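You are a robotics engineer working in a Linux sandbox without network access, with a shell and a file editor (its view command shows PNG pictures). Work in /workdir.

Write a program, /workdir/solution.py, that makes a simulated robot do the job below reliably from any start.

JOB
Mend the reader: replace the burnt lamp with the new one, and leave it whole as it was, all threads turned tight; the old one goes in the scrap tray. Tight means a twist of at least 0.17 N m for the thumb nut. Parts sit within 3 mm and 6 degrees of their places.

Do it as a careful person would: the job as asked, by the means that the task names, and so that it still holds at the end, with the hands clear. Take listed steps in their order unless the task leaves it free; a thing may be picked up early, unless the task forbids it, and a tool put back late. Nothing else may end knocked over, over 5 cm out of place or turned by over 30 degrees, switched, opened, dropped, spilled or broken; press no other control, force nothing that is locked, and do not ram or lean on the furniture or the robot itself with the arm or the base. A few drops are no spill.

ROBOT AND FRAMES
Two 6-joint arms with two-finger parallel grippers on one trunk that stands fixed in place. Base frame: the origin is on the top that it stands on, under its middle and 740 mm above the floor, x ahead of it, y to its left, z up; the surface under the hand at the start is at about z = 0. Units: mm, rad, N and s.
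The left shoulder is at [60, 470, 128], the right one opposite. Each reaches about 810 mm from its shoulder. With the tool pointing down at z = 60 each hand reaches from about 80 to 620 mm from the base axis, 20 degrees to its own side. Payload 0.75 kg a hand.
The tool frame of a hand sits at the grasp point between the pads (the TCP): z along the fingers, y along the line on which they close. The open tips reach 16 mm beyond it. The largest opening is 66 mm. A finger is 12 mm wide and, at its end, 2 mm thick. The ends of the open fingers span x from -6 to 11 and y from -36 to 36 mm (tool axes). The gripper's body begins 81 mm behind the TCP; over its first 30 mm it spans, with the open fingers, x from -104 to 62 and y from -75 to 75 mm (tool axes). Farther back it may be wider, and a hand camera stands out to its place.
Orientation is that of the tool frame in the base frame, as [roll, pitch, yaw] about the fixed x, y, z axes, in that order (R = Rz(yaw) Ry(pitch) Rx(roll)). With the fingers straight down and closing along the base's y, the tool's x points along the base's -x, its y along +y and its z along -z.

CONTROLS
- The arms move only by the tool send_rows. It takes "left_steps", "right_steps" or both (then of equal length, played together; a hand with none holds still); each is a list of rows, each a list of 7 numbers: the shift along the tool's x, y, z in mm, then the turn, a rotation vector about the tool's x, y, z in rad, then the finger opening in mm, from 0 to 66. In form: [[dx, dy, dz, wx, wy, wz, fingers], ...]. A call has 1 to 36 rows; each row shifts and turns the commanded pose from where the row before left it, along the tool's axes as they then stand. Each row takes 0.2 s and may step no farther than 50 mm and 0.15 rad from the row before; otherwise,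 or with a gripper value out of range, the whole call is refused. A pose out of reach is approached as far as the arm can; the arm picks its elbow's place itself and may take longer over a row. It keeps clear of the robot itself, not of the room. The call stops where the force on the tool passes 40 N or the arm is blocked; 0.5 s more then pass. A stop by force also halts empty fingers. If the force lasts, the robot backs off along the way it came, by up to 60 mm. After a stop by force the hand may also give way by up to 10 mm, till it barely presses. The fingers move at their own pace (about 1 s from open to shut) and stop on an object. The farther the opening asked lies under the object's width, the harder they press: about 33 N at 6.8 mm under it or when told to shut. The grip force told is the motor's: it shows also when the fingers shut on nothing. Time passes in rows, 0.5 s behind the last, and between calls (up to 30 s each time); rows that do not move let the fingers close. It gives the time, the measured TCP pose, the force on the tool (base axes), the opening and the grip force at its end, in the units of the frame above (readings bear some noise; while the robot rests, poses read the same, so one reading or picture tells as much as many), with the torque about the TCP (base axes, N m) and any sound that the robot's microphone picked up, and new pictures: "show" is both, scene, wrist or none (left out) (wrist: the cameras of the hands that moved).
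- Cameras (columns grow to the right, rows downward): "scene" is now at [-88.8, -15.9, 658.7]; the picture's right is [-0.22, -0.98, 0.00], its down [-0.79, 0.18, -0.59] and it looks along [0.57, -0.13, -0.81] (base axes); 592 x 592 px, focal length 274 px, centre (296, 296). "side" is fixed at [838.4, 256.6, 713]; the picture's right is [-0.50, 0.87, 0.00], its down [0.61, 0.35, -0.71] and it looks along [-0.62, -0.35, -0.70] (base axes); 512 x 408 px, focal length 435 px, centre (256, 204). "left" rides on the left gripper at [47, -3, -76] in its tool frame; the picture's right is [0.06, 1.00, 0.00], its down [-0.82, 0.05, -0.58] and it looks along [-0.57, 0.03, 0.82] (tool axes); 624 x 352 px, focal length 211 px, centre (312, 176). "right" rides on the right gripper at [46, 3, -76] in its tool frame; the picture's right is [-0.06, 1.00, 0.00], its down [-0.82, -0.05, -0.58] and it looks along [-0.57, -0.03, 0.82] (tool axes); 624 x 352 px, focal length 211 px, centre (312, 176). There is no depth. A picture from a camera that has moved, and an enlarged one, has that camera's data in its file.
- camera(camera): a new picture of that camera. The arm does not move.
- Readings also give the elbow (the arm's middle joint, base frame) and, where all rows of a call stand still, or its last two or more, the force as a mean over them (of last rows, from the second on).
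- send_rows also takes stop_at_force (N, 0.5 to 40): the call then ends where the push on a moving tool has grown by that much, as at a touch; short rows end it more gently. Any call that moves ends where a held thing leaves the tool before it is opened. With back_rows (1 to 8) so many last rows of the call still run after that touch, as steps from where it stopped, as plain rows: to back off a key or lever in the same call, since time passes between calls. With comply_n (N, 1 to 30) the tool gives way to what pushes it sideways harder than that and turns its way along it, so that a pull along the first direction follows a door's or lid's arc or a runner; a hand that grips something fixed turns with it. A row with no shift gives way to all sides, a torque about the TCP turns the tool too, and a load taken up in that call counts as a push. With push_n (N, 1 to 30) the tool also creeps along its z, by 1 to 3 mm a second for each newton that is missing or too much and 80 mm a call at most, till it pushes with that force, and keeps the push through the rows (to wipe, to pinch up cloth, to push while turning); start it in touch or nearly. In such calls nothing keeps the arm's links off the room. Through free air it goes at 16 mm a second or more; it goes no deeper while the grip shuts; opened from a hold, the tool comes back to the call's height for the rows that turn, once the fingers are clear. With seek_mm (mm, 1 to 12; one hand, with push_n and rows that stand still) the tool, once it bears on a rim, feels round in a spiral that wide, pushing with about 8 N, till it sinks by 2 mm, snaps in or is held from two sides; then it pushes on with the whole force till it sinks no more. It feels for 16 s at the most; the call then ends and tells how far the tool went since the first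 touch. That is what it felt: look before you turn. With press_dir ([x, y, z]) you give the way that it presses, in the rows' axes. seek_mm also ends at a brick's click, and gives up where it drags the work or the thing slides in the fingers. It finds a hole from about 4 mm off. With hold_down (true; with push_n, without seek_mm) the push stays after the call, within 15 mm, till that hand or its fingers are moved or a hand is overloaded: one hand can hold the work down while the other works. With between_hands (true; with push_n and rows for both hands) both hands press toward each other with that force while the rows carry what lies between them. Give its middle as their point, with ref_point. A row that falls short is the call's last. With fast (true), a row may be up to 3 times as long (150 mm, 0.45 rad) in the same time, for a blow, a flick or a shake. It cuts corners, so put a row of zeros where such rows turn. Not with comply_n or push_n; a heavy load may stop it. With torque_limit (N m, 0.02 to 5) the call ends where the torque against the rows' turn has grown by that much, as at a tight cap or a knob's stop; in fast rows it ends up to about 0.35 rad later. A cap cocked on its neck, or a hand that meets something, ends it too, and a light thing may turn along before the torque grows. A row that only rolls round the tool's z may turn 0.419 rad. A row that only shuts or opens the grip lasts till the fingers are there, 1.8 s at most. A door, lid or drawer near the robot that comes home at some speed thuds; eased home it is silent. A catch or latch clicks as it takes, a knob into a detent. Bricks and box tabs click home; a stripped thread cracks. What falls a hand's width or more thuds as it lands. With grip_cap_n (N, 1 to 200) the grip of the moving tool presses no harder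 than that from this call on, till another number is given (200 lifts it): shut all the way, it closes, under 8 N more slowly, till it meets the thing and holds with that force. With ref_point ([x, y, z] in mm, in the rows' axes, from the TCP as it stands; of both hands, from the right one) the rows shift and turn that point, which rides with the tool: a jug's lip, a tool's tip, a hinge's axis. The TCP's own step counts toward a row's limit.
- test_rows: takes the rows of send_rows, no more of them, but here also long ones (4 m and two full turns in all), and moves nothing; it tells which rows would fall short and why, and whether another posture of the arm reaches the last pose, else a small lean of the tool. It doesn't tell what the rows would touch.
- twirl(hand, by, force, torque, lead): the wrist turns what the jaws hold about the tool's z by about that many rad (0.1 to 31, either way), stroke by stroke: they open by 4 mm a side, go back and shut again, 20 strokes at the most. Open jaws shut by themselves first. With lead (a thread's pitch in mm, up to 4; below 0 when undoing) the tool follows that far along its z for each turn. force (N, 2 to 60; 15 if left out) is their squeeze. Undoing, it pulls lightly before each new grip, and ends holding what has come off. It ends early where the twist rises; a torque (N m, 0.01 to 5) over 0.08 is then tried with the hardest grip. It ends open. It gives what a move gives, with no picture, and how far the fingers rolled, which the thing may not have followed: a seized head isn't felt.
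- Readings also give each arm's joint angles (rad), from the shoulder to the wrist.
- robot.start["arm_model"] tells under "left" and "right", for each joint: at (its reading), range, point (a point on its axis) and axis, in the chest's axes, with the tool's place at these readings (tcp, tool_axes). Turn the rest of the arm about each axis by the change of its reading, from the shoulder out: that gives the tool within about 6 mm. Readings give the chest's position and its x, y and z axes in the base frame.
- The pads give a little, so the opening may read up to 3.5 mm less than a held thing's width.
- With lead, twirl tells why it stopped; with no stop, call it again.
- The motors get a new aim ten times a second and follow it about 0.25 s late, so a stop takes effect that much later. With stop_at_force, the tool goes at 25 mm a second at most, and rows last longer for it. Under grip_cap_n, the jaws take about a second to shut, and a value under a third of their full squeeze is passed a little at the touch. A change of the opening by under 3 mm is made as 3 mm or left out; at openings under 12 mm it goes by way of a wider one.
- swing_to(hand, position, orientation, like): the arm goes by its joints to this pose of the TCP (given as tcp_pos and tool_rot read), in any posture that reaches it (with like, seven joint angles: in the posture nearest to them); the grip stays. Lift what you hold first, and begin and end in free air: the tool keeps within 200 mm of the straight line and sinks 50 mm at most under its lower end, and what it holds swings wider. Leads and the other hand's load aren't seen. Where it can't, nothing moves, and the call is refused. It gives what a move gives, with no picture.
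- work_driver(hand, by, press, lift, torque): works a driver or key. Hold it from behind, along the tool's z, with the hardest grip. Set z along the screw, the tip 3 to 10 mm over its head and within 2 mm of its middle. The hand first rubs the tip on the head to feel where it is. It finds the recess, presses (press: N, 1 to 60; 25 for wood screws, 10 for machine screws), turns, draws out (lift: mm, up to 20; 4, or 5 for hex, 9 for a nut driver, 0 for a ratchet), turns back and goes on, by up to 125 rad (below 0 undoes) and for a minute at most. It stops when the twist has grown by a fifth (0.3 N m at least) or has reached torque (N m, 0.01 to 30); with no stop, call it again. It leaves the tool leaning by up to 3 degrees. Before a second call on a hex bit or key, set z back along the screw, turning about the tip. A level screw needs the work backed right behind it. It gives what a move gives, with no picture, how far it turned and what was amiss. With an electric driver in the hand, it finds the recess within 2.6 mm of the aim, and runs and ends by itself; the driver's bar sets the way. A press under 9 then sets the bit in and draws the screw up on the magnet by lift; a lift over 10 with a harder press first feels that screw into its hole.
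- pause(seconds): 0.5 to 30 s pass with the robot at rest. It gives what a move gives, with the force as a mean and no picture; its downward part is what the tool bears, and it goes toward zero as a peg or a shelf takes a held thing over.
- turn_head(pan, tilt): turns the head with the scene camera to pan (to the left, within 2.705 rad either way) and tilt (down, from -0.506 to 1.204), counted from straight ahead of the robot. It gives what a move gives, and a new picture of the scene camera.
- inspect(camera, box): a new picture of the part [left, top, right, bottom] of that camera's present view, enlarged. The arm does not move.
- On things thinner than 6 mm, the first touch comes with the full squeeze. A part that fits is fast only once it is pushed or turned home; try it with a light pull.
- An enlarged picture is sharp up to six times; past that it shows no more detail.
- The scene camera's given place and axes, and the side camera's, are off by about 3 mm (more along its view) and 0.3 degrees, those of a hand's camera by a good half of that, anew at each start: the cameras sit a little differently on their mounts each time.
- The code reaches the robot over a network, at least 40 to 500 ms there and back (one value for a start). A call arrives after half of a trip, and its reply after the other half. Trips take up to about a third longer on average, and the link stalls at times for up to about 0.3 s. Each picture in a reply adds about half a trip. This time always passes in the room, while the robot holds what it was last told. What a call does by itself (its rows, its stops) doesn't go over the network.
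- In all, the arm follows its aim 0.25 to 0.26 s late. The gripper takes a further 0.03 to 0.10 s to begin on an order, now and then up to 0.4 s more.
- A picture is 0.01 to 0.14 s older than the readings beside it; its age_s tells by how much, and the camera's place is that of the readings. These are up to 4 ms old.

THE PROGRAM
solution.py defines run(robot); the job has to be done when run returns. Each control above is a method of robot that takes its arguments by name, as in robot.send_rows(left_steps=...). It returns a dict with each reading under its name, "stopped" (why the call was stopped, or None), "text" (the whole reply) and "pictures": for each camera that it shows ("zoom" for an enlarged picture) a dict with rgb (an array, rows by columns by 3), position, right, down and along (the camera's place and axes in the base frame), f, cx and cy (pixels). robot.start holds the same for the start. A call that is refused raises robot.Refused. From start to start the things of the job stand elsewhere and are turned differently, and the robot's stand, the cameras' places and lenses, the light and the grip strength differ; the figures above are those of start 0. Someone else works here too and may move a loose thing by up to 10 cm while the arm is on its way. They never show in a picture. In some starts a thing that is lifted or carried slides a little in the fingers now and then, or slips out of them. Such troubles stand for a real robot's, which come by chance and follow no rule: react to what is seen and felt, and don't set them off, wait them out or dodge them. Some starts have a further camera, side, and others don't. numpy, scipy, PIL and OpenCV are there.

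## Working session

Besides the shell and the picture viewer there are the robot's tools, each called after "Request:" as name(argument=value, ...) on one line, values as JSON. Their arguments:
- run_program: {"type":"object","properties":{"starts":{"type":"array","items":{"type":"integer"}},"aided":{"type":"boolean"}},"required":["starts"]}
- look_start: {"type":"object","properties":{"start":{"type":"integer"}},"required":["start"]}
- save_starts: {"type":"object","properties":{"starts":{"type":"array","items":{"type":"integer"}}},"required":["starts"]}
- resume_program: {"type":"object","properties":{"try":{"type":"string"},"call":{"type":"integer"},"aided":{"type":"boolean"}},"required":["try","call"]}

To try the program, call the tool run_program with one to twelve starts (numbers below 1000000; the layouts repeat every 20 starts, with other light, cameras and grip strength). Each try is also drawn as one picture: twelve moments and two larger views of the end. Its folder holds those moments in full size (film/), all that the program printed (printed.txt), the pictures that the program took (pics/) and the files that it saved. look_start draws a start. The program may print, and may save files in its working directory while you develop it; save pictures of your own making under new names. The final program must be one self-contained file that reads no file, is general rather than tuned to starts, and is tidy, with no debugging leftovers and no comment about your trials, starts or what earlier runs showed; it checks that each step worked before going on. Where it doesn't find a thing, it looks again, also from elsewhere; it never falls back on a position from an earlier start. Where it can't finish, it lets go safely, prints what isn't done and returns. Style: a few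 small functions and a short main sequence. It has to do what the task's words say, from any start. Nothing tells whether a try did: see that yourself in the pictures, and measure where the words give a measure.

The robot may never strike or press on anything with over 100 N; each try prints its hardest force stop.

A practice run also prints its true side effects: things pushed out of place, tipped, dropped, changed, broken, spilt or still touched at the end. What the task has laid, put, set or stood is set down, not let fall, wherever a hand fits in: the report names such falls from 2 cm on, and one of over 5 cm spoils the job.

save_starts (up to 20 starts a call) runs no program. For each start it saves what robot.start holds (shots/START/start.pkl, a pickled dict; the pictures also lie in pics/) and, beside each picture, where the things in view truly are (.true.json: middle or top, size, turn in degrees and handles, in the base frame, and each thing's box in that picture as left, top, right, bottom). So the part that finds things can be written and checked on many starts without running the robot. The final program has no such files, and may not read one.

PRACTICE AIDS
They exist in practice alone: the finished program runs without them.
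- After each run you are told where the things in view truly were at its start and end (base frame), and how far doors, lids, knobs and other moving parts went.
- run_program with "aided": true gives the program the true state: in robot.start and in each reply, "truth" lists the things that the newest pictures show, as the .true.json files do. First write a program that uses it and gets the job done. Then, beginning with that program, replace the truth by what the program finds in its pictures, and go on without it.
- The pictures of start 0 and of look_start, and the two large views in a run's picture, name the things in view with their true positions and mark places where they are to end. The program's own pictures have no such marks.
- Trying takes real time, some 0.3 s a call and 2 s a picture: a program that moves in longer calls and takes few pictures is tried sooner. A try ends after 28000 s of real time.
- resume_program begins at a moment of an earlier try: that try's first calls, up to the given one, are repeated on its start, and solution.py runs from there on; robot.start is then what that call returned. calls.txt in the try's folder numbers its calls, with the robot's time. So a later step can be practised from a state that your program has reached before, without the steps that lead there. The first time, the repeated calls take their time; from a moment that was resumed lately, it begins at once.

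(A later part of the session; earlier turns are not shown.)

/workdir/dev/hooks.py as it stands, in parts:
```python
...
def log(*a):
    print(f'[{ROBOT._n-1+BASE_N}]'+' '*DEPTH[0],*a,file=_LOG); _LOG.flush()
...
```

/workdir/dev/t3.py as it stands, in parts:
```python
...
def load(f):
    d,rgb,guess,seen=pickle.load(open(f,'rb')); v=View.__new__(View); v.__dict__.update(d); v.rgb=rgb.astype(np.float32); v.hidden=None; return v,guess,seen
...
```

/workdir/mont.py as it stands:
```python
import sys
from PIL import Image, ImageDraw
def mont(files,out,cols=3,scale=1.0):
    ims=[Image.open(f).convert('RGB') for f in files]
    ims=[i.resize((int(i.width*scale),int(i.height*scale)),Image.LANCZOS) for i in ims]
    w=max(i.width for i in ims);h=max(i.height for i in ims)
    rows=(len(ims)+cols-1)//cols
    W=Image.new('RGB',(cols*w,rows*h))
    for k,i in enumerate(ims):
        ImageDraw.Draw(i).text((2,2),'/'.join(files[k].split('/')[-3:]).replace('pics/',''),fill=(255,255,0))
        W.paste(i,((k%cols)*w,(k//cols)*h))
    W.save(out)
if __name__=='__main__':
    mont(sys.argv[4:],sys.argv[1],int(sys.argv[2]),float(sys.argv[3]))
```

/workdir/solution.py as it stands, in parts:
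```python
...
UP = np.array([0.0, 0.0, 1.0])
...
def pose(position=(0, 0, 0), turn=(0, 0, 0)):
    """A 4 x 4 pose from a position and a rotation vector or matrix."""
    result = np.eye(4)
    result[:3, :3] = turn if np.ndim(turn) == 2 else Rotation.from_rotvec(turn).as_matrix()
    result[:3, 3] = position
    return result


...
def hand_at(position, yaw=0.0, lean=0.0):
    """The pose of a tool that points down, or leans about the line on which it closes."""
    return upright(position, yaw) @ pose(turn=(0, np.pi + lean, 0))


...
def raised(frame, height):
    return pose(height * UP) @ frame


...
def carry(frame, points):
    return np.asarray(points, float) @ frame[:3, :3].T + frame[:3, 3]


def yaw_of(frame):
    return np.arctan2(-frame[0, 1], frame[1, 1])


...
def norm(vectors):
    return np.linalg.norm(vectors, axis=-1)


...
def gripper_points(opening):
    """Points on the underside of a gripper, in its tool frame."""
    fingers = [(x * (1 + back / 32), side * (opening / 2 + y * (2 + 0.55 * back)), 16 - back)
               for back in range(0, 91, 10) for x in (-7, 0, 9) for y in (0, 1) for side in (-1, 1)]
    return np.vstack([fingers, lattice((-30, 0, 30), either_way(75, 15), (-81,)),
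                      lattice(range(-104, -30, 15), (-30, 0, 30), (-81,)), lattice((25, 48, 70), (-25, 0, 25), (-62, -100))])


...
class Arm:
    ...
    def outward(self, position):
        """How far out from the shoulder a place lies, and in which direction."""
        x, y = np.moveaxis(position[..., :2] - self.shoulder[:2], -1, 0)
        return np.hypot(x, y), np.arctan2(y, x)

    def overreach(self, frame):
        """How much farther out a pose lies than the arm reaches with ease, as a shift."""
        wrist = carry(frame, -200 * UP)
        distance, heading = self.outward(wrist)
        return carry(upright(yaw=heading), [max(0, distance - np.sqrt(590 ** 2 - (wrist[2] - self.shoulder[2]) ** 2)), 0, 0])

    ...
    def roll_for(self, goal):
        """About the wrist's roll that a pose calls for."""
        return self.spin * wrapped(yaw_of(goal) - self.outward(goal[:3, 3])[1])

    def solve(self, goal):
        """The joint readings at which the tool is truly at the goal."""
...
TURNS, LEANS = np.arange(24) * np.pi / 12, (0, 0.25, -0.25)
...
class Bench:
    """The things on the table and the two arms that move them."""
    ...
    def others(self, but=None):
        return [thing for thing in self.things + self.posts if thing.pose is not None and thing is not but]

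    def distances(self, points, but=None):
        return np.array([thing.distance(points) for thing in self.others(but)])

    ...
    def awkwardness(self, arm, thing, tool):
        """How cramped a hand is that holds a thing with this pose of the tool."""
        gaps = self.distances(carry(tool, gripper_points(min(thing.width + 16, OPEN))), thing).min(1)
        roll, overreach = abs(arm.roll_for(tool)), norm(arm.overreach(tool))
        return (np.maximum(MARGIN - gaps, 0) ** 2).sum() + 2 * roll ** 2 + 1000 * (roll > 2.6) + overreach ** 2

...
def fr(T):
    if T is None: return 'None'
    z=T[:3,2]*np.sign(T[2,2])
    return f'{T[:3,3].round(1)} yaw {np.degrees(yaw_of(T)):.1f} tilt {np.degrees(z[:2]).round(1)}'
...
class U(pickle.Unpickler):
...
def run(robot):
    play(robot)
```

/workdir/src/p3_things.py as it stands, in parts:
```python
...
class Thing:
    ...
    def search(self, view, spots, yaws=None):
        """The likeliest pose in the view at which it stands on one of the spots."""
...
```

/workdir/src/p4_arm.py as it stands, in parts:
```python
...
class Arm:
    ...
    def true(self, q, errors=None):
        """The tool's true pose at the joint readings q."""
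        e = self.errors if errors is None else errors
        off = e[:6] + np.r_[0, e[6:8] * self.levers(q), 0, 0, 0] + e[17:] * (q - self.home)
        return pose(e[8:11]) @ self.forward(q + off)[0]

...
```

View /tmp/a.png

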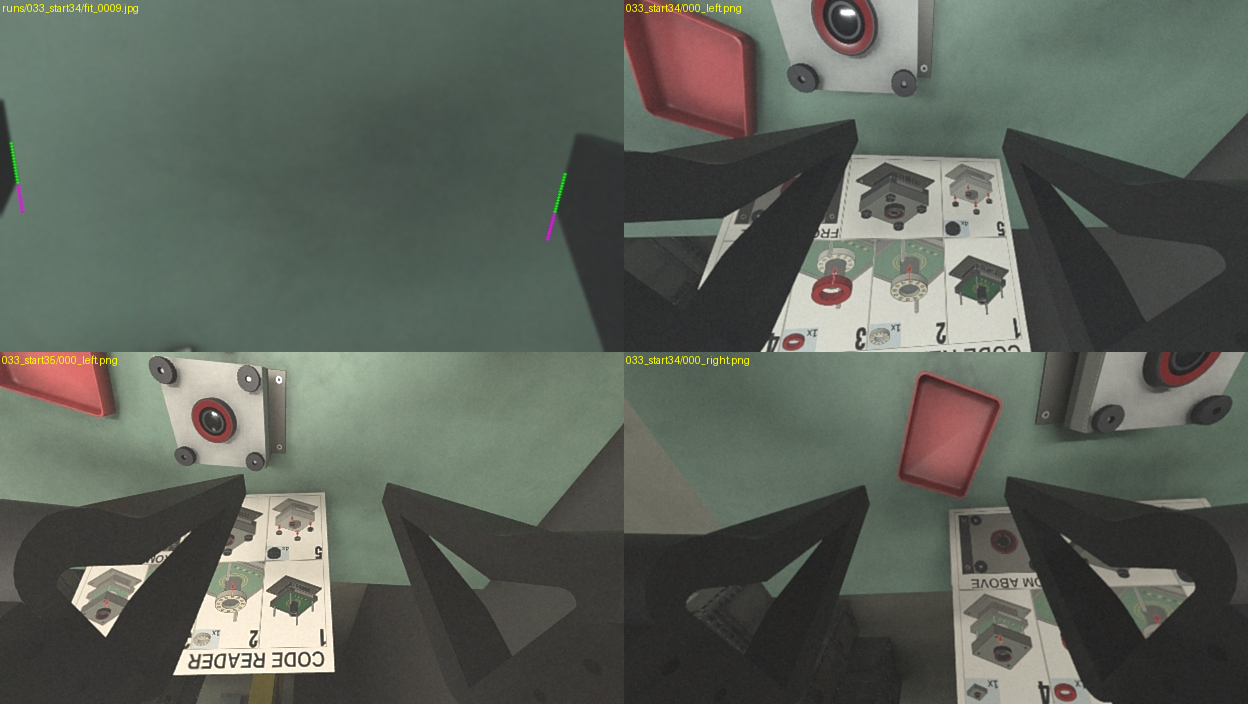

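```bash
cd /workdir && cat > dev/off.py <<'EOF'
# offline harness: from off import *; b = state('runs/033_start22', 7)
import pickle, os, sys
_cwd=os.getcwd(); os.chdir('/tmp')
exec(open('/workdir/solution.py').read())
os.chdir(_cwd)
class Fake:
    _n=1
    def __init__(s,start): s.start=pickle.load(open(f'/workdir/shots/{start%20}/start.pkl','rb'))
    class Refused(Exception): pass
def state(run,k):
    global ROBOT
    ROBOT=Fake(int(run.split('start')[1]))
    qs=None
    b,_=U(open(f'/workdir/{run}/state_{k}.pkl','rb')).load()
    g=globals(); A=g['Arm']; g['Arm']=lambda robot,side:[a for a in b.arms if a.side==side][0]
    fresh=Bench(ROBOT); g['Arm']=A
    for t in b.things:
        for f in fresh.things:
            if f.name==t.name: t.__dict__.update({k:v for k,v in f.__dict__.items() if k not in('pose','lost_at')})
    return b
EOF
ls runs/033_start22/*.pkl | grep state; cat > /tmp/t.py <<'EOF'
from off import *
b=state('runs/033_start22',8)
for t in b.things: print(t.name, fr(t.pose))
th=b.new_lamp
for arm in b.arms:
    print(arm.side, arm.shoulder, arm.outward(th.position))
    rows=[]
    for lean in (0,.12,-.12,.25,-.25,.4,-.4):
        for turn in TURNS:
            g=th.pose@hand_at((th.grip-11)*UP,turn,lean)@pose(-11*UP)
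            gaps=b.distances(carry(g,gripper_points(66)),th).min(1)
            ok=[]
            for h in (0,16,30,60):
                try: q=arm.solve(raised(g,h)); ok.append(round(q[2],2))
                except Failed: ok.append(None)
            rows.append((b.awkwardness(arm,th,g),lean,round(np.degrees(yaw_of(g))),{o.name:round(x) for o,x in zip(b.others(th),gaps) if x<15},round(arm.roll_for(g),2),round(norm(arm.overreach(g))),ok))
    rows.sort(key=lambda r:r[0])
    for r in rows[:8]: print('  %.0f'%r[0],*r[1:])
EOF
PYTHONPATH=dev python3 /tmp/t.py; grep -n "pick\|fetch" runs/033_start22/log.txt | tail -8
```

```text
runs/033_start22/state_1.pkl
runs/033_start22/state_2.pkl
runs/033_start22/state_3.pkl
runs/033_start22/state_4.pkl
runs/033_start22/state_5.pkl
runs/033_start22/state_6.pkl
runs/033_start22/state_7.pkl
runs/033_start22/state_8.pkl
353:[482] > fetch _ new lamp [277.    3.7  58. ] yaw 0.2 tilt [0. 0.] 0.52 
354:[482]  > pick _ left new lamp [277.    3.7  58. ] yaw 0.2 tilt [0. 0.] 0.52 
362:[488]   !! pick Failed('the left arm does not reach [375.  11.  37.]')
363:[488]  !! fetch Failed('the left arm does not reach [375.  11.  37.]')
366:[490] > fetch _ new lamp [277.    3.7  58. ] yaw 0.2 tilt [0. 0.] 0.52 
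367:[490]  > pick _ left new lamp [277.    3.7  58. ] yaw 0.2 tilt [0. 0.] 0.52 
376:[497]   !! pick Failed('the left arm does not reach [375.  11.  36.]')
377:[497]  !! fetch Failed('the left arm does not reach [375.  11.  36.]')Traceback (most recent call last):
  File "/tmp/t.py", line 1, in <module>
    from off import *
  File "/workdir/dev/off.py", line 4, in <module>
    exec(open('/workdir/solution.py').read())
    ~~~~^^^^^^^^^^^^^^^^^^^^^^^^^^^^^^^^^^^^^
  File "<string>", line 8, in <module>
ModuleNotFoundError: No module named 'cv2'
```

```bash
cd /workdir && cat > /tmp/t2.py <<'EOF'
import json,glob,pickle,numpy as np
for s in range(20):
    T={}
    for f in glob.glob(f'shots/{s}/pics/*.true.json'):
        d=json.load(open(f)); d=d if isinstance(d,list) else d.get('things',d)
        for t in d: T.setdefault(t['name'],t)
    if s==0: print(list(T))
    g=lambda n:(np.round(T[n]['centre'][:2]).astype(int).tolist(),round(T[n]['yaw'])) if n in T else None
    r=T['reader cover']['centre']
    print(s,'reader',g('reader cover'),'out',round(min(np.hypot(r[0]-60,r[1]-y) for y in(470,-470))),'lamp',g('new lamp'),'tray',g('scrap tray'),[ (n,g(n)) for n in T if 'leaf' in n or 'sheet' in n or 'card' in n])
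EOF
python3 /tmp/t2.py; sed -n 354,362p runs/033_start22/log.txt | cut -c1-200
```

```text
['new lamp', 'reader cover', 'thumb nut', 'scrap', 'scrap tray', 'leaflet']
0 reader ([330, 100], -90) out 458 lamp ([137, -154], 14) tray ([420, -160], -90) [('leaflet', ([599, 60], -92))]
1 reader ([280, 100], -90) out 430 lamp ([115, -112], -85) tray ([370, -160], -90) [('leaflet', ([532, 145], -92))]
2 reader ([280, 0], -90) out 519 lamp ([373, 7], 53) tray ([378, -149], 98) [('leaflet', ([559, 0], -90))]
3 reader ([280, 100], -90) out 430 lamp ([130, 16], -138) tray ([280, -198], 157) [('leaflet', ([483, 101], -89))]
4 reader ([330, 50], -90) out 499 lamp ([231, -73], 88) tray ([413, -128], 172) [('leaflet', ([608, 32], -88))]
5 reader ([280, 50], -90) out 474 lamp ([152, -84], 115) tray ([352, -135], 33) [('leaflet', ([559, 50], -90))]
6 reader ([330, 50], -90) out 499 lamp ([164, -62], 50) tray ([416, -154], 124) [('leaflet', ([609, 50], -90))]
7 reader ([280, 50], -90) out 474 lamp ([128, 37], 54) tray ([194, -151], 71) [('leaflet', ([539, 2], -88))]
8 reader ([280, 100], -90) out 430 lamp ([97, 23], 145) tray ([370, -160], -90) [('leaflet', ([556, 167], -88))]
9 reader ([280, 100], -90) out 430 lamp ([159, 74], 49) tray ([362, -115], -27) [('leaflet', ([565, 93], -91))]
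10 reader ([280, 100], -90) out 430 lamp ([247, -95], -48) tray ([370, -160], -90) [('leaflet', ([515, 141], -86))]
11 reader ([330, 50], -90) out 499 lamp ([205, 0], 173) tray ([285, -161], -19) [('leaflet', ([583, 177], -90))]
12 reader ([330, 100], -90) out 458 lamp ([324, 239], 145) tray ([420, -160], -90) [('leaflet', ([571, 137], -91))]
13 reader ([280, 100], -90) out 430 lamp ([183, -25], 129) tray ([370, -160], -90) [('leaflet', ([457, 175], -90))]
14 reader ([280, 100], -90) out 430 lamp ([211, -111], -21) tray ([351, -108], -21) [('leaflet', ([564, 101], -91))]
15 reader ([280, 100], -90) out 430 lamp ([177, 96], -94) tray ([233, -148], -103) [('leaflet', ([528, 60], -84))]
16 reader ([280, 50], -90) out 474 lamp ([112, 48], 112) tray ([370, -210], -90) [('leaflet', ([490, 110], -91))]
17 reader ([330, 100], -90) out 458 lamp ([280, 246], -154) tray ([360, -135], -19) [('leaflet', ([529, 199], -87))]
18 reader ([230, 50], -90) out 453 lamp ([65, -222], -19) tray ([289, -100], 90) [('leaflet', ([498, 64], -93))]
19 reader ([280, 100], -90) out 430 lamp ([268, -10], -78) tray ([273, -162], 123) [('leaflet', ([533, 130], -86))]
[482]  > pick _ left new lamp [277.    3.7  58. ] yaw 0.2 tilt [0. 0.] 0.52 
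[484]   go left [362.   27.1  92.4] yaw 173.6 tilt [13.9 -1.3] None calls 1 miss [ 0.2 -0.2 -1.6] [ 0.1  0.1 -0. ] t=944.2
[485]   go left [363.3  25.7  80.7] yaw 173.4 tilt [14.1 -1.6] None calls 1 miss [ 0.2 -0.   1.3] [ 0. -0.  0.] t=945.8
[486]    fit share 0.91 score 0.99 [372.2  11.2   1. ] yaw -6.6 tilt [-0.1 -0.1] pic 486
[486]   look new lamp [372.2  11.2   1. ] yaw -6.5 tilt [0. 0.] TRUE [373.0, 7.0, 6.0] yaw 53.0 tilt 0 est-true [-0.8  4.2  1. ]
[487]   go left [361.9  27.3  88.6] yaw 173.4 tilt [14.1 -1.6] None calls 1 miss [-0.2  0.2  2.3] [-0.2 -0.1  0.1] t=947.8
[488]   go left [363.3  25.7  80.6] yaw 173.5 tilt [14.1 -1.6] None calls 1 miss [ 0.7 -0.5  7.3] [-0.6 -0.4  0.1] t=949.4
[488]    !! go Failed('the left arm does not reach [375.  11.  37.]')
[488]   !! pick Failed('the left arm does not reach [375.  11.  37.]')
```

```bash
cd /workdir && n=$(grep -n "fell short" runs/033_start37/log.txt | head -1 | cut -d: -f1); sed -n $((n-12)),$((n+8))p runs/033_start37/log.txt | cut -c1-190; c=$(sed -n ${n}p runs/033_start37/log.txt | sed 's/^\[\([0-9]*\)\].*/\1/'); grep -A22 "^\[$((c-18))\]" runs/033_start37/trace.txt | cut -c1-250 | sed 's/ q \[[^]]*\]//; s/stic.*//'
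```

```text
[643] go left [280.4 142.4 110.7] yaw 112.7 tilt [ 0. -0.] 1.3 calls 2 miss [ 0.1  0.5 -2. ] [ 0.2 -0.   0. ] t=1282.5
[644] t=1284.0 grip left [281.  141.7 112.5] yaw 112.5 tilt [-0.1  0.3] F [-0.8, 1.8, -0.1] T [0.01, -0.03, 0.07] w 23.3 32.6 
[646] roll -5.77 q6 -2.891 twist 0.12 z 111.6 w 23.2 
[649] go left [280.4 142.4 109.8] yaw 113.3 tilt [ 0. -0.] 1.3 calls 1 miss [-0.1  0.1  0.4] [-0.   0.1 -0.1] t=1296.0
[650] t=1297.5 grip left [280.2 142.8 109.2] yaw 113.1 tilt [ 0.  -0.1] F [4.2, -4.5, 1.8] T [0.13, 0.26, -0.05] w 23.2 32.5 
[652] roll -5.79 q6 -2.894 twist 0.12 z 108.4 w 23.2 
[655] go left [280.4 142.4 108.9] yaw 113.0 tilt [ 0. -0.] 1.3 calls 1 miss [-0.2  0.1 -0.7] [ 0.2  0.  -0.1] t=1309.6
[656] t=1311.1 grip left [280.5 142.7 109.7] yaw 112.8 tilt [-0.1  0.1] F [-0.2, 1.5, -0.4] T [-0.07, -0.08, 0.07] w 23.2 33.0 
[658] roll -5.78 q6 -2.892 twist 0.16 z 108.7 w 23.2 
[661] go left [280.4 142.4 108. ] yaw 112.6 tilt [ 0. -0.] 1.3 calls 1 miss [0.9 0.5 0.2] [ 0.2 -0.   0.3] t=1323.4
[662] t=1324.9 grip left [280.6 142.4 107.7] yaw 112.2 tilt [-0.2  0.1] F [-0.6, 2.3, 0.0] T [-0.08, -0.29, 0.01] w 23.1 32.5 
[664] roll -5.77 q6 -2.890 twist 0.32 z 106.8 w 23.1 
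[667]  !! go Failed('the left arm fell short of [280. 142. 108.]')
[667] > recover _ 
[669]  > empty_hands _ 
[671] go left [243.2 123.5 144. ] yaw 105.0 tilt [2.6 0.5] None calls 1 miss [ 1.   0.4 -1.3] [ 0.1 -0.   0.5] t=1346.5
[672] go left [280.4 142.4 144. ] yaw -56.1 tilt [-0.  0.] None calls 1 miss [-0.5  0.3  0.3] [-0.3 -0.   0.4] t=1354.0
[673] go left [280.4 142.4 136. ] yaw -56.1 tilt [-0.  0.] None calls 1 miss [ 0.1 -0.6 -0.8] [-0.1  0.1  0.4] t=1355.8
[674] go left [280.4 142.4 124. ] yaw -56.1 tilt [-0.  0.] 1.5 calls 1 miss [-0.8  0.7  0.2] [0.  0.2 0.3] t=1357.5
[677] go left [280.4 142.4 107.5] yaw -56.1 tilt [-0.  0.] 1.5 calls 3 miss [ 0.7 -0.5  1.1] [-0.2 -0.2  0.3] t=1362.7
[682] go left [280.4 142.4 107.5] yaw 113.4 tilt [ 0. -0.] 1.3 calls 3 miss [0.1 0.2 1.7] [0.1 0.1 0.1] t=1371.4
[649] t=1296.0 left rows 5 tool [280.5 142.3 109.4] yaw 113.4 tilt [-0.1 -0. ] aim-q [-0.7 -0.9 -0.2  1.6  1.2 -2.4] F [2.4, -4.2, 0.3] tw 0.05 w 44.2 0.0 
[650] t=1297.5 left rows 2 tool [280.2 142.8 109.2] yaw 113.1 tilt [ 0.  -0.1] aim-q [ 0.   0.  -1.6  0.3  0.3  4. ] F [4.2, -4.5, 1.8] tw -0.05 w 23.2 32.5 
[651] t=1299.0 left rows 4 tool [280.3 142.9 109.2] yaw 113.1 tilt [-0.  0.] aim-q [ 0.4 13.2  8.8 -0.2 -4.4  0.5] F [2.1, -2.9, 9.2] tw 0.12 w 23.2 32.8 
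[652] t=1302.8 left rows 15 tool [280.5 143.  108.4] yaw 142.2 tilt [0.  0.1] aim-q [ 1.6 12.4  7.1 -1.4 -1.5 -6.3] F [-0.5, 1.0, 4.7] tw 0.12 w 23.2 33.0 
[653] t=1304.1 left rows 2 tool [280.8 142.5 107.6] yaw 141.9 tilt [-0.1  0.2] aim-q [ 0.8 11.5  5.5  0.2  4.  -2.7] F [0.3, -0.8, 3.6] tw 0.09 w 44.2 0.2 
[654] t=1307.9 left rows 15 tool [279.8 144.1 105. ] yaw 113.0 tilt [ 0.3 -0.6] aim-q [ 0.6  5.4  4.5  0.9 -3.5 16.9] F [0.6, 1.0, 0.2] tw -0.07 w 44.2 0.0 
[655] t=1309.6 left rows 5 tool [280.6 142.3 109.6] yaw 113.0 tilt [-0.   0.2] aim-q [ 0.9  2.1 -0.3 -1.4  1.2  0.4] F [0.4, -2.1, 0.3] tw 0.1 w 44.2 0.0 
[656] t=1311.1 left rows 2 tool [280.5 142.7 109.7] yaw 112.8 tilt [-0.1  0.1] aim-q [ 0.7  2.2 -0.9  0.3 -0.   3.7] F [-0.2, 1.5, -0.4] tw 0.07 w 23.2 33.0 
[657] t=1312.7 left rows 4 tool [280.6 142.7 109.6] yaw 112.8 tilt [-0.1  0.1] aim-q [ 0.3 11.8 10.  -0.1 -5.8  0.4] F [0.9, -1.5, 10.0] tw 0.17 w 23.2 32.6 
[658] t=1316.4 left rows 15 tool [280.5 142.9 108.7] yaw 142.3 tilt [0.  0.1] aim-q [ 0.8 10.5  8.7 -1.  -4.7 -8.1] F [-0.3, -0.1, 6.8] tw 0.16 w 23.2 32.5 
[659] t=1317.9 left rows 2 tool [281.  142.8 107.7] yaw 141.4 tilt [-0.1  0.2] aim-q [ 1.3  9.6  6.3 -0.2  0.8  7.9] F [0.6, -1.6, 3.0] tw 0.16 w 44.2 0.0 
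[660] t=1321.7 left rows 15 tool [280.8 143.1 105.7] yaw 112.6 tilt [-0.1 -0. ] aim-q [ 0.4  6.9  2.9  1.7  4.6 24.3] F [2.1, -1.6, 2.6] tw -0.13 w 44.2 0.1 
[661] t=1323.4 left rows 5 tool [279.5 141.9 107.7] yaw 112.3 tilt [0.  0.2] aim-q [-1.5  0.9 -2.  -2.4  2.9  4.2] F [1.2, -2.6, -0.7] tw 0.11 w 44.2 0.3 
[662] t=1324.9 left rows 2 tool [280.6 142.4 107.7] yaw 112.2 tilt [-0.2  0.1] aim-q [-0.6  0.3 -1.   3.8  2.3  4.7] F [-0.6, 2.3, 0.0] tw 0.01 w 23.1 32.5 
[663] t=1326.5 left rows 4 tool [280.7 142.5 107.7] yaw 112.2 tilt [-0.2  0.1] aim-q [ 0.4 12.1 10.2 -0.1 -6.1  0.5] F [0.6, -1.8, 7.4] tw 0.16 w 23.1 32.9 
[664] t=1333.1 left rows 29 tool [280.9 142.8 106.8] yaw 142.3 tilt [-0.1 -0.1] aim-q [  1.7   9.5  10.6  -1.   -7.1 -10.1] F [-0.7, 0.0, 8.3] tw 0.32 w 23.1 32.4 
[665] t=1334.7 left rows 2 tool [281.7 142.2 105.6] yaw 141.3 tilt [-0.3  0.2] aim-q [1.9 8.4 7.9 0.4 2.  6.4] F [0.5, -0.9, 2.8] tw 0.13 w 44.1 0.1 
[666] t=1338.4 left rows 15 tool [243.5 121.4 103.9] yaw 108.5 tilt [2.4 0.8] aim-q [-84.8   5.3   5.2 -49.1  -5.8  26.3] F [-13.3, -6.7, 3.2] tw -0.12 w 41.9 0.1 
[667] t=1340.5 left rows 7 tool [242.8 123.5 104.6] yaw 104.9 tilt [2.6 0.3] aim-q [-84.9  -3.9  -6.1 -45.5  -8.8  -7.2] F [-15.6, -4.3, 0.6] tw 0.24 w 41.7 0.1 
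[668] t=1341.8 left rows 2 tool [234.8 121.5 105.3] yaw 104.5 tilt [3.6 0.2] aim-q [-97.9  -2.3  -6.4 -60.4 -19.   -8.2] F [-20.3, -5.0, 4.6] tw 0.34 w 58.1 0.0 
[669] t=1343.0 right rows 2 tool [ 299.8 -391.1  241.9] yaw 18.5 tilt [-0.1 -0.3] aim-q [ 4.7  2.1  3.1 -3.5 -2.7  5. ] F [0.6, -1.3, -0.6] tw -0.03 w 65.8 0.1 
[670] t=1344.3 left rows 2 tool [243.2 123.5 105.3] yaw 105.0 tilt [2.6 0.5] aim-q [-83.6  -1.9  -6.3 -46.4  -7.8  -7.5] F [-17.3, -0.5, -2.6] tw 0.17 w 41.9 0.1 
[671] t=1346.5 left rows 7 tool [242.1 123.1 145.3] yaw 104.5 tilt [2.6 0.5] aim-q [-2.3  1.8  2.  -0.8 -3.1  6.5] F [1.4, -3.5, 0.1] tw 0.05 w 44.3 0.0 
```

```bash
cd /workdir && awk '/===== 8/,/===== 9/' runs/033_start32/log.txt | cut -c1-200; for s in 25 29 35 36 37 38 39; do awk '/===== 8/,/===== 9/' runs/033_start$s/log.txt | grep "look new" | sed 's/tilt[^T]*//; s/look new lamp//' | awk -v s=$s '{printf "%s | ", $0} END {print ""}' | sed 's/\[[^]]*\]//g; s/  */ /g'; done
```

```text
[454] ===== 8 put in the new lamp
[454] > fetch _ new lamp [333.3 100.   58. ] yaw -0.0 tilt [0. 0.] 0.52 
[454]  > pick _ left new lamp [333.3 100.   58. ] yaw -0.0 tilt [0. 0.] 0.52 
[456]   go right [ 435.1 -156.8  240. ] yaw 15.2 tilt [-0.1  0.1] None calls 1 miss [ 2.   2.  -6.1] [-0.5  0.5 -0.1] t=926.8
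[457]   go right [ 300.  -390.1  240. ] yaw 18.4 tilt [-0. -0.] None calls 1 miss [ 0.1 -1.9 -0.9] [-0.3  0.2  0.1] t=930.1
[458]   go left [326.2 238.7 241.7] yaw 84.6 tilt [-0. -0.] None calls 1 miss [-0.4 -0.2 -0.4] [-0.  -0.1  0.3] t=935.4
[459]   go left [326.2 238.7  79.8] yaw 84.6 tilt [-0. -0.] None calls 1 miss [ 1.4 -2.2 -1. ] [-0.2 -0.2  0.2] t=938.3
[460]    fit share 0.99 score 1.00 [327.  238.9   0.8] yaw -5.4 tilt [0.1 0.4] pic 460
[460]   look new lamp [327.  238.9   0.8] yaw -5.4 tilt [0. 0.] TRUE [324.0, 239.0, 6.0] yaw 145.0 tilt 0 est-true [ 3.  -0.1  0.8]
[461]   go left [327.  238.9  36.8] yaw 84.6 tilt [-0. -0.] 1.5 calls 1 miss [-1.   0.5  0.7] [-0.1 -0.  -0. ] t=940.8
[462]    fit share 0.89 score 0.98 [327.  239.3   0.7] yaw -5.4 tilt [-0.   0.2] pic 462
[462]   look new lamp [327.  239.3   0.7] yaw -5.5 tilt [0. 0.] TRUE [324.0, 239.0, 6.0] yaw 145.0 tilt 0 est-true [3.  0.3 0.7]
[467]   go left [327.  239.3  20.7] yaw 84.5 tilt [-0. -0.] 1 calls 5 miss [-1.1  0.3 -0.3] [-0.   0.1  0. ] t=949.7
[468]   t=951.1 grip left [327.9 238.5  21.1] yaw 84.5 tilt [-0.1  0. ] F [0.9, -2.1, 0.3] T [-0.06, 0.09, -0.03] w 54.7 32.7 
[469]   go left [327.9 238.5  36.1] yaw 84.5 tilt [-0.1  0. ] None calls 1 miss [ 0.8 -0.6  1.1] [-0.3 -0.4 -0. ] t=953.5
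[469] > put_on _ left [333.3 100.   58. ] yaw 180.0 tilt [0. 0.] 
[470]  go left [327.1 239.  147.4] yaw 84.5 tilt [ 0.3 -0.3] None calls 1 miss [ 1.1 -0.4  1.5] [-0.  -0.1  0.1] t=955.8
[472]  go left [332.2 100.7 147.4] yaw -90.1 tilt [ 0.1 -0. ] None calls 2 miss [-1.2  1.9 -1. ] [ 0.2  0.3 -0. ] t=964.6
[473]  go left [332.2 100.7 139.4] yaw -90.1 tilt [ 0.1 -0. ] None calls 1 miss [ 0.5  0.8 -0.9] [ 0.2  0.1 -0. ] t=966.4
[474]  fit share 0.70 score 0.69 [-0.1  0.5 21.2] yaw 90.0 tilt [-0.   0.1] pic 474
[474]  load new lamp 0.7037037037037037 held [-0.1   0.46 21.23] change [ 0.62 -0.61  0.79] [ 0.    0.02 -0.  ] TRUE [328.0, 100.0, 125.0] yaw -23.0 tilt 0 est-true [ 4.8 -0.9  0.9]
[475]  go left [332.9 100.1 128.2] yaw -90.1 tilt [ 0.1 -0. ] 1.2 calls 1 miss [ 0.6 -0.1 -1.7] [0.1 0.1 0. ] t=968.6
[477]  go left [332.9 100.1 119.2] yaw -90.1 tilt [ 0.1 -0. ] 0.7 calls 2 miss [-0.3 -0.2 -0.1] [-0.2 -0.  -0.1] t=972.4
[496]  t=1005.4 lowered 0.7 calls 19 left [333.1 100.4  79.9] yaw -90.1 tilt [-0.1  0.1] F [0.4, -0.4, 9.1] T [0.12, -0.04, 0.03] w 54.1 30.4 
[499]  go left [333.4 100.4  96.7] yaw -90.1 tilt [-0.4  0.2] None calls 1 miss [ 1.3 -1.3  2.2] [-0.4 -0.3  0. ] t=1010.3
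[500]  go left [332.2 101.8 129.5] yaw -90.2 tilt [-0.  -0.3] None calls 1 miss [ 0.6 -0.7  3. ] [-0.4 -0.3 -0.1] t=1012.2
[501]   fit share 0.97 score 0.56 [333.  100.5  58.3] yaw 179.9 tilt [-0.  -0.1] pic 501
[501]  look new lamp [333.  100.5  58.3] yaw -172.8 tilt [0. 0.] TRUE [330.0, 100.0, 64.0] yaw -23.0 tilt 0 est-true [3.  0.5 0.3]
[501] STATE 9 t 1012.2
[501] ===== 9 put on the diffuser
 yaw -5.3 TRUE yaw 115.0 tilt 0 est-true | yaw -5.1 TRUE yaw 115.0 tilt 0 est-true | yaw 0.1 TRUE yaw 120.0 tilt 0 est-true | 
 yaw -11.6 TRUE yaw 49.0 tilt 0 est-true | yaw -9.9 TRUE yaw 51.0 tilt 0 est-true | yaw -10.0 TRUE yaw 51.0 tilt 0 est-true | yaw 59.7 TRUE yaw 120.0 tilt 0 est-true | 
 yaw -4.1 TRUE yaw -94.0 tilt 0 est-true | yaw -4.3 TRUE yaw -94.0 tilt 0 est-true | yaw 90.1 TRUE yaw 0.0 tilt 0 est-true | 
 yaw -7.9 TRUE yaw 112.0 tilt 0 est-true | yaw -8.1 TRUE yaw 112.0 tilt 0 est-true | yaw 30.1 TRUE yaw 150.0 tilt 0 est-true | 
 yaw -3.8 TRUE yaw -154.0 tilt 0 est-true | yaw -3.8 TRUE yaw -154.0 tilt 0 est-true | yaw -60.1 TRUE yaw 150.0 tilt 0 est-true | 
 yaw 11.6 TRUE yaw -19.0 tilt 0 est-true | yaw 11.6 TRUE yaw -19.0 tilt 0 est-true | yaw 0.2 TRUE yaw -30.0 tilt 0 est-true | 
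 yaw 11.9 TRUE yaw -78.0 tilt 0 est-true | yaw 11.9 TRUE yaw -78.0 tilt 0 est-true | yaw 30.0 TRUE yaw -60.0 tilt 0 est-true | 
```

```bash
cd /workdir && cat > /tmp/t3.py <<'EOF'
import re,glob,numpy as np
for f in sorted(glob.glob('runs/03[23]*/log.txt')+glob.glob('runs/02[46]*/log.txt')):
    for l in open(f):
        m=re.match(r'\[(\d+)\]\s+load (.*?) ([\d.]+) held \[(.*?)\] change \[(.*?)\] \[(.*?)\] (.*)',l)
        if m:
            ch=np.array(m[5].split(),float); rot=np.array(m[6].split(),float); t=re.search(r'tilt (\d+)',m[7])
            if np.abs(ch).max()>2 or np.abs(rot).max()>1 or (t and int(t[1])>1) or float(m[3])<0.6:
                print(f.split('/')[1],m[1],m[2],m[3][:4],ch,rot,m[7])
EOF
python3 /tmp/t3.py | cut -c1-190 | head -60; grep -h "note:" runs/033*/log.txt | sed 's/^[^:]*://; s/[0-9.]\+/N/g' | sort | uniq -c | sort -rn | head
```

```text
026_start23 477 new lamp 0.58 [0. 0. 0.] [0. 0. 0.] TRUE [279.0, 100.0, 126.0] yaw -90.0 tilt 0 est-true [1.8 4.6 0.5]
026_start30 488 new lamp 0.56 [0. 0. 0.] [0. 0. 0.] TRUE [279.0, 100.0, 123.0] yaw -60.0 tilt 0 est-true [5.2 0.8 1. ]
033_start25 512 diffuser 0.75 [-1.27  0.06  2.47] [-0.01  0.02 -0.  ] TRUE [279.0, 50.0, 125.0] yaw -90.0 tilt 2 est-true [ 1.  -3.2  0.4]
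033_start25 622 thumb nut 1 0.55 [0. 0. 0.] [0. 0. 0.] TRUE [232.0, 100.0, 127.0] yaw -154.0 tilt 0 est-true [ 0.6 -5.6  1.1]
033_start25 710 thumb nut 2 0.55 [0. 0. 0.] [0. 0. 0.] TRUE [329.0, 2.0, 126.0] yaw -135.0 tilt 0 est-true [-0.8 -3.8  0. ]
033_start25 785 thumb nut 3 0.51 [0. 0. 0.] [0. 0. 0.] TRUE [328.0, 98.0, 126.0] yaw -134.0 tilt 1 est-true [-1.1 -3.7  0.6]
033_start29 785 thumb nut 3 0.58 [0. 0. 0.] [0. 0. 0.] TRUE [329.0, 147.0, 126.0] yaw -142.0 tilt 0 est-true [-2.7 -5.6  0.6]
033_start29 865 thumb nut 4 0.56 [0. 0. 0.] [0. 0. 0.] TRUE [233.0, 56.0, 127.0] yaw -105.0 tilt 0 est-true [-2.  -4.5  0.6]
033_start32 680 thumb nut 2 0.40 [0. 0. 0.] [0. 0. 0.] TRUE [378.0, 53.0, 126.0] yaw -135.0 tilt 0 est-true [ 2.3  0.6 -1.8]
033_start32 855 thumb nut 4 0.57 [0. 0. 0.] [0. 0. 0.] TRUE [283.0, 54.0, 126.0] yaw 178.0 tilt 0 est-true [ 2.9 -0.7  0.8]
033_start35 793 thumb nut 3 0.54 [0. 0. 0.] [0. 0. 0.] TRUE [328.0, 149.0, 125.0] yaw -96.0 tilt 0 est-true [-0.8 -0.3  0. ]
033_start35 807 thumb nut 3 0.60 [-2.13 -0.8   2.57] [-0. -0.  0.] TRUE [327.0, 143.0, 118.0] yaw -66.0 tilt 0 est-true [-1.3 -1.2  0.7]
033_start35 893 thumb nut 4 0.58 [0. 0. 0.] [0. 0. 0.] TRUE [234.0, 52.0, 125.0] yaw -128.0 tilt 0 est-true [ 0.4 -0.3  1.1]
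033_start36 593 thumb nut 1 0.59 [0. 0. 0.] [0. 0. 0.] TRUE [232.0, 96.0, 127.0] yaw -155.0 tilt 0 est-true [ 0.5 -6.8 -0.1]
033_start36 759 thumb nut 3 0.59 [0. 0. 0.] [0. 0. 0.] TRUE [326.0, 98.0, 127.0] yaw -135.0 tilt 0 est-true [ 0.4 -6.8 -0.1]
033_start37 615 thumb nut 1 0.54 [0. 0. 0.] [0. 0. 0.] TRUE [283.0, 145.0, 127.0] yaw -105.0 tilt 1 est-true [-2.5 -3.4 -1.4]
033_start37 716 thumb nut 2 0.56 [0. 0. 0.] [0. 0. 0.] TRUE [378.0, 52.0, 125.0] yaw -102.0 tilt 0 est-true [-3.5 -5.4  1. ]
033_start39 686 thumb nut 2 0.70 [-0.98  0.37  2.24] [0. 0. 0.] TRUE [328.0, 52.0, 127.0] yaw -157.0 tilt 0 est-true [ 0.6 -6.3  2. ]
     31  stopped in row N (left hand): the torque grew by the amount asked; the commanded pose is now the measured one
      2  stopped in row N (right hand): the torque grew by the amount asked; the commanded pose is now the measured one
```

```bash
cd /workdir && python3 mont.py /tmp/a.png 3 0.75 runs/033_start25/fit_0622.jpg runs/033_start32/fit_0680.jpg runs/033_start35/fit_0807.jpg runs/033_start39/fit_0686.jpg runs/033_start32/fit_0474.jpg runs/033_start25/fit_0512.jpg runs/026_start23/fit_0477.jpg runs/033_start32/fit_0501.jpg $(grep "load cover" runs/033_start32/log.txt | head -1 | sed 's/^\[\([0-9]*\)\].*/runs\/033_start32\/fit_0\1.jpg/')
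```

```text
(no output)
```

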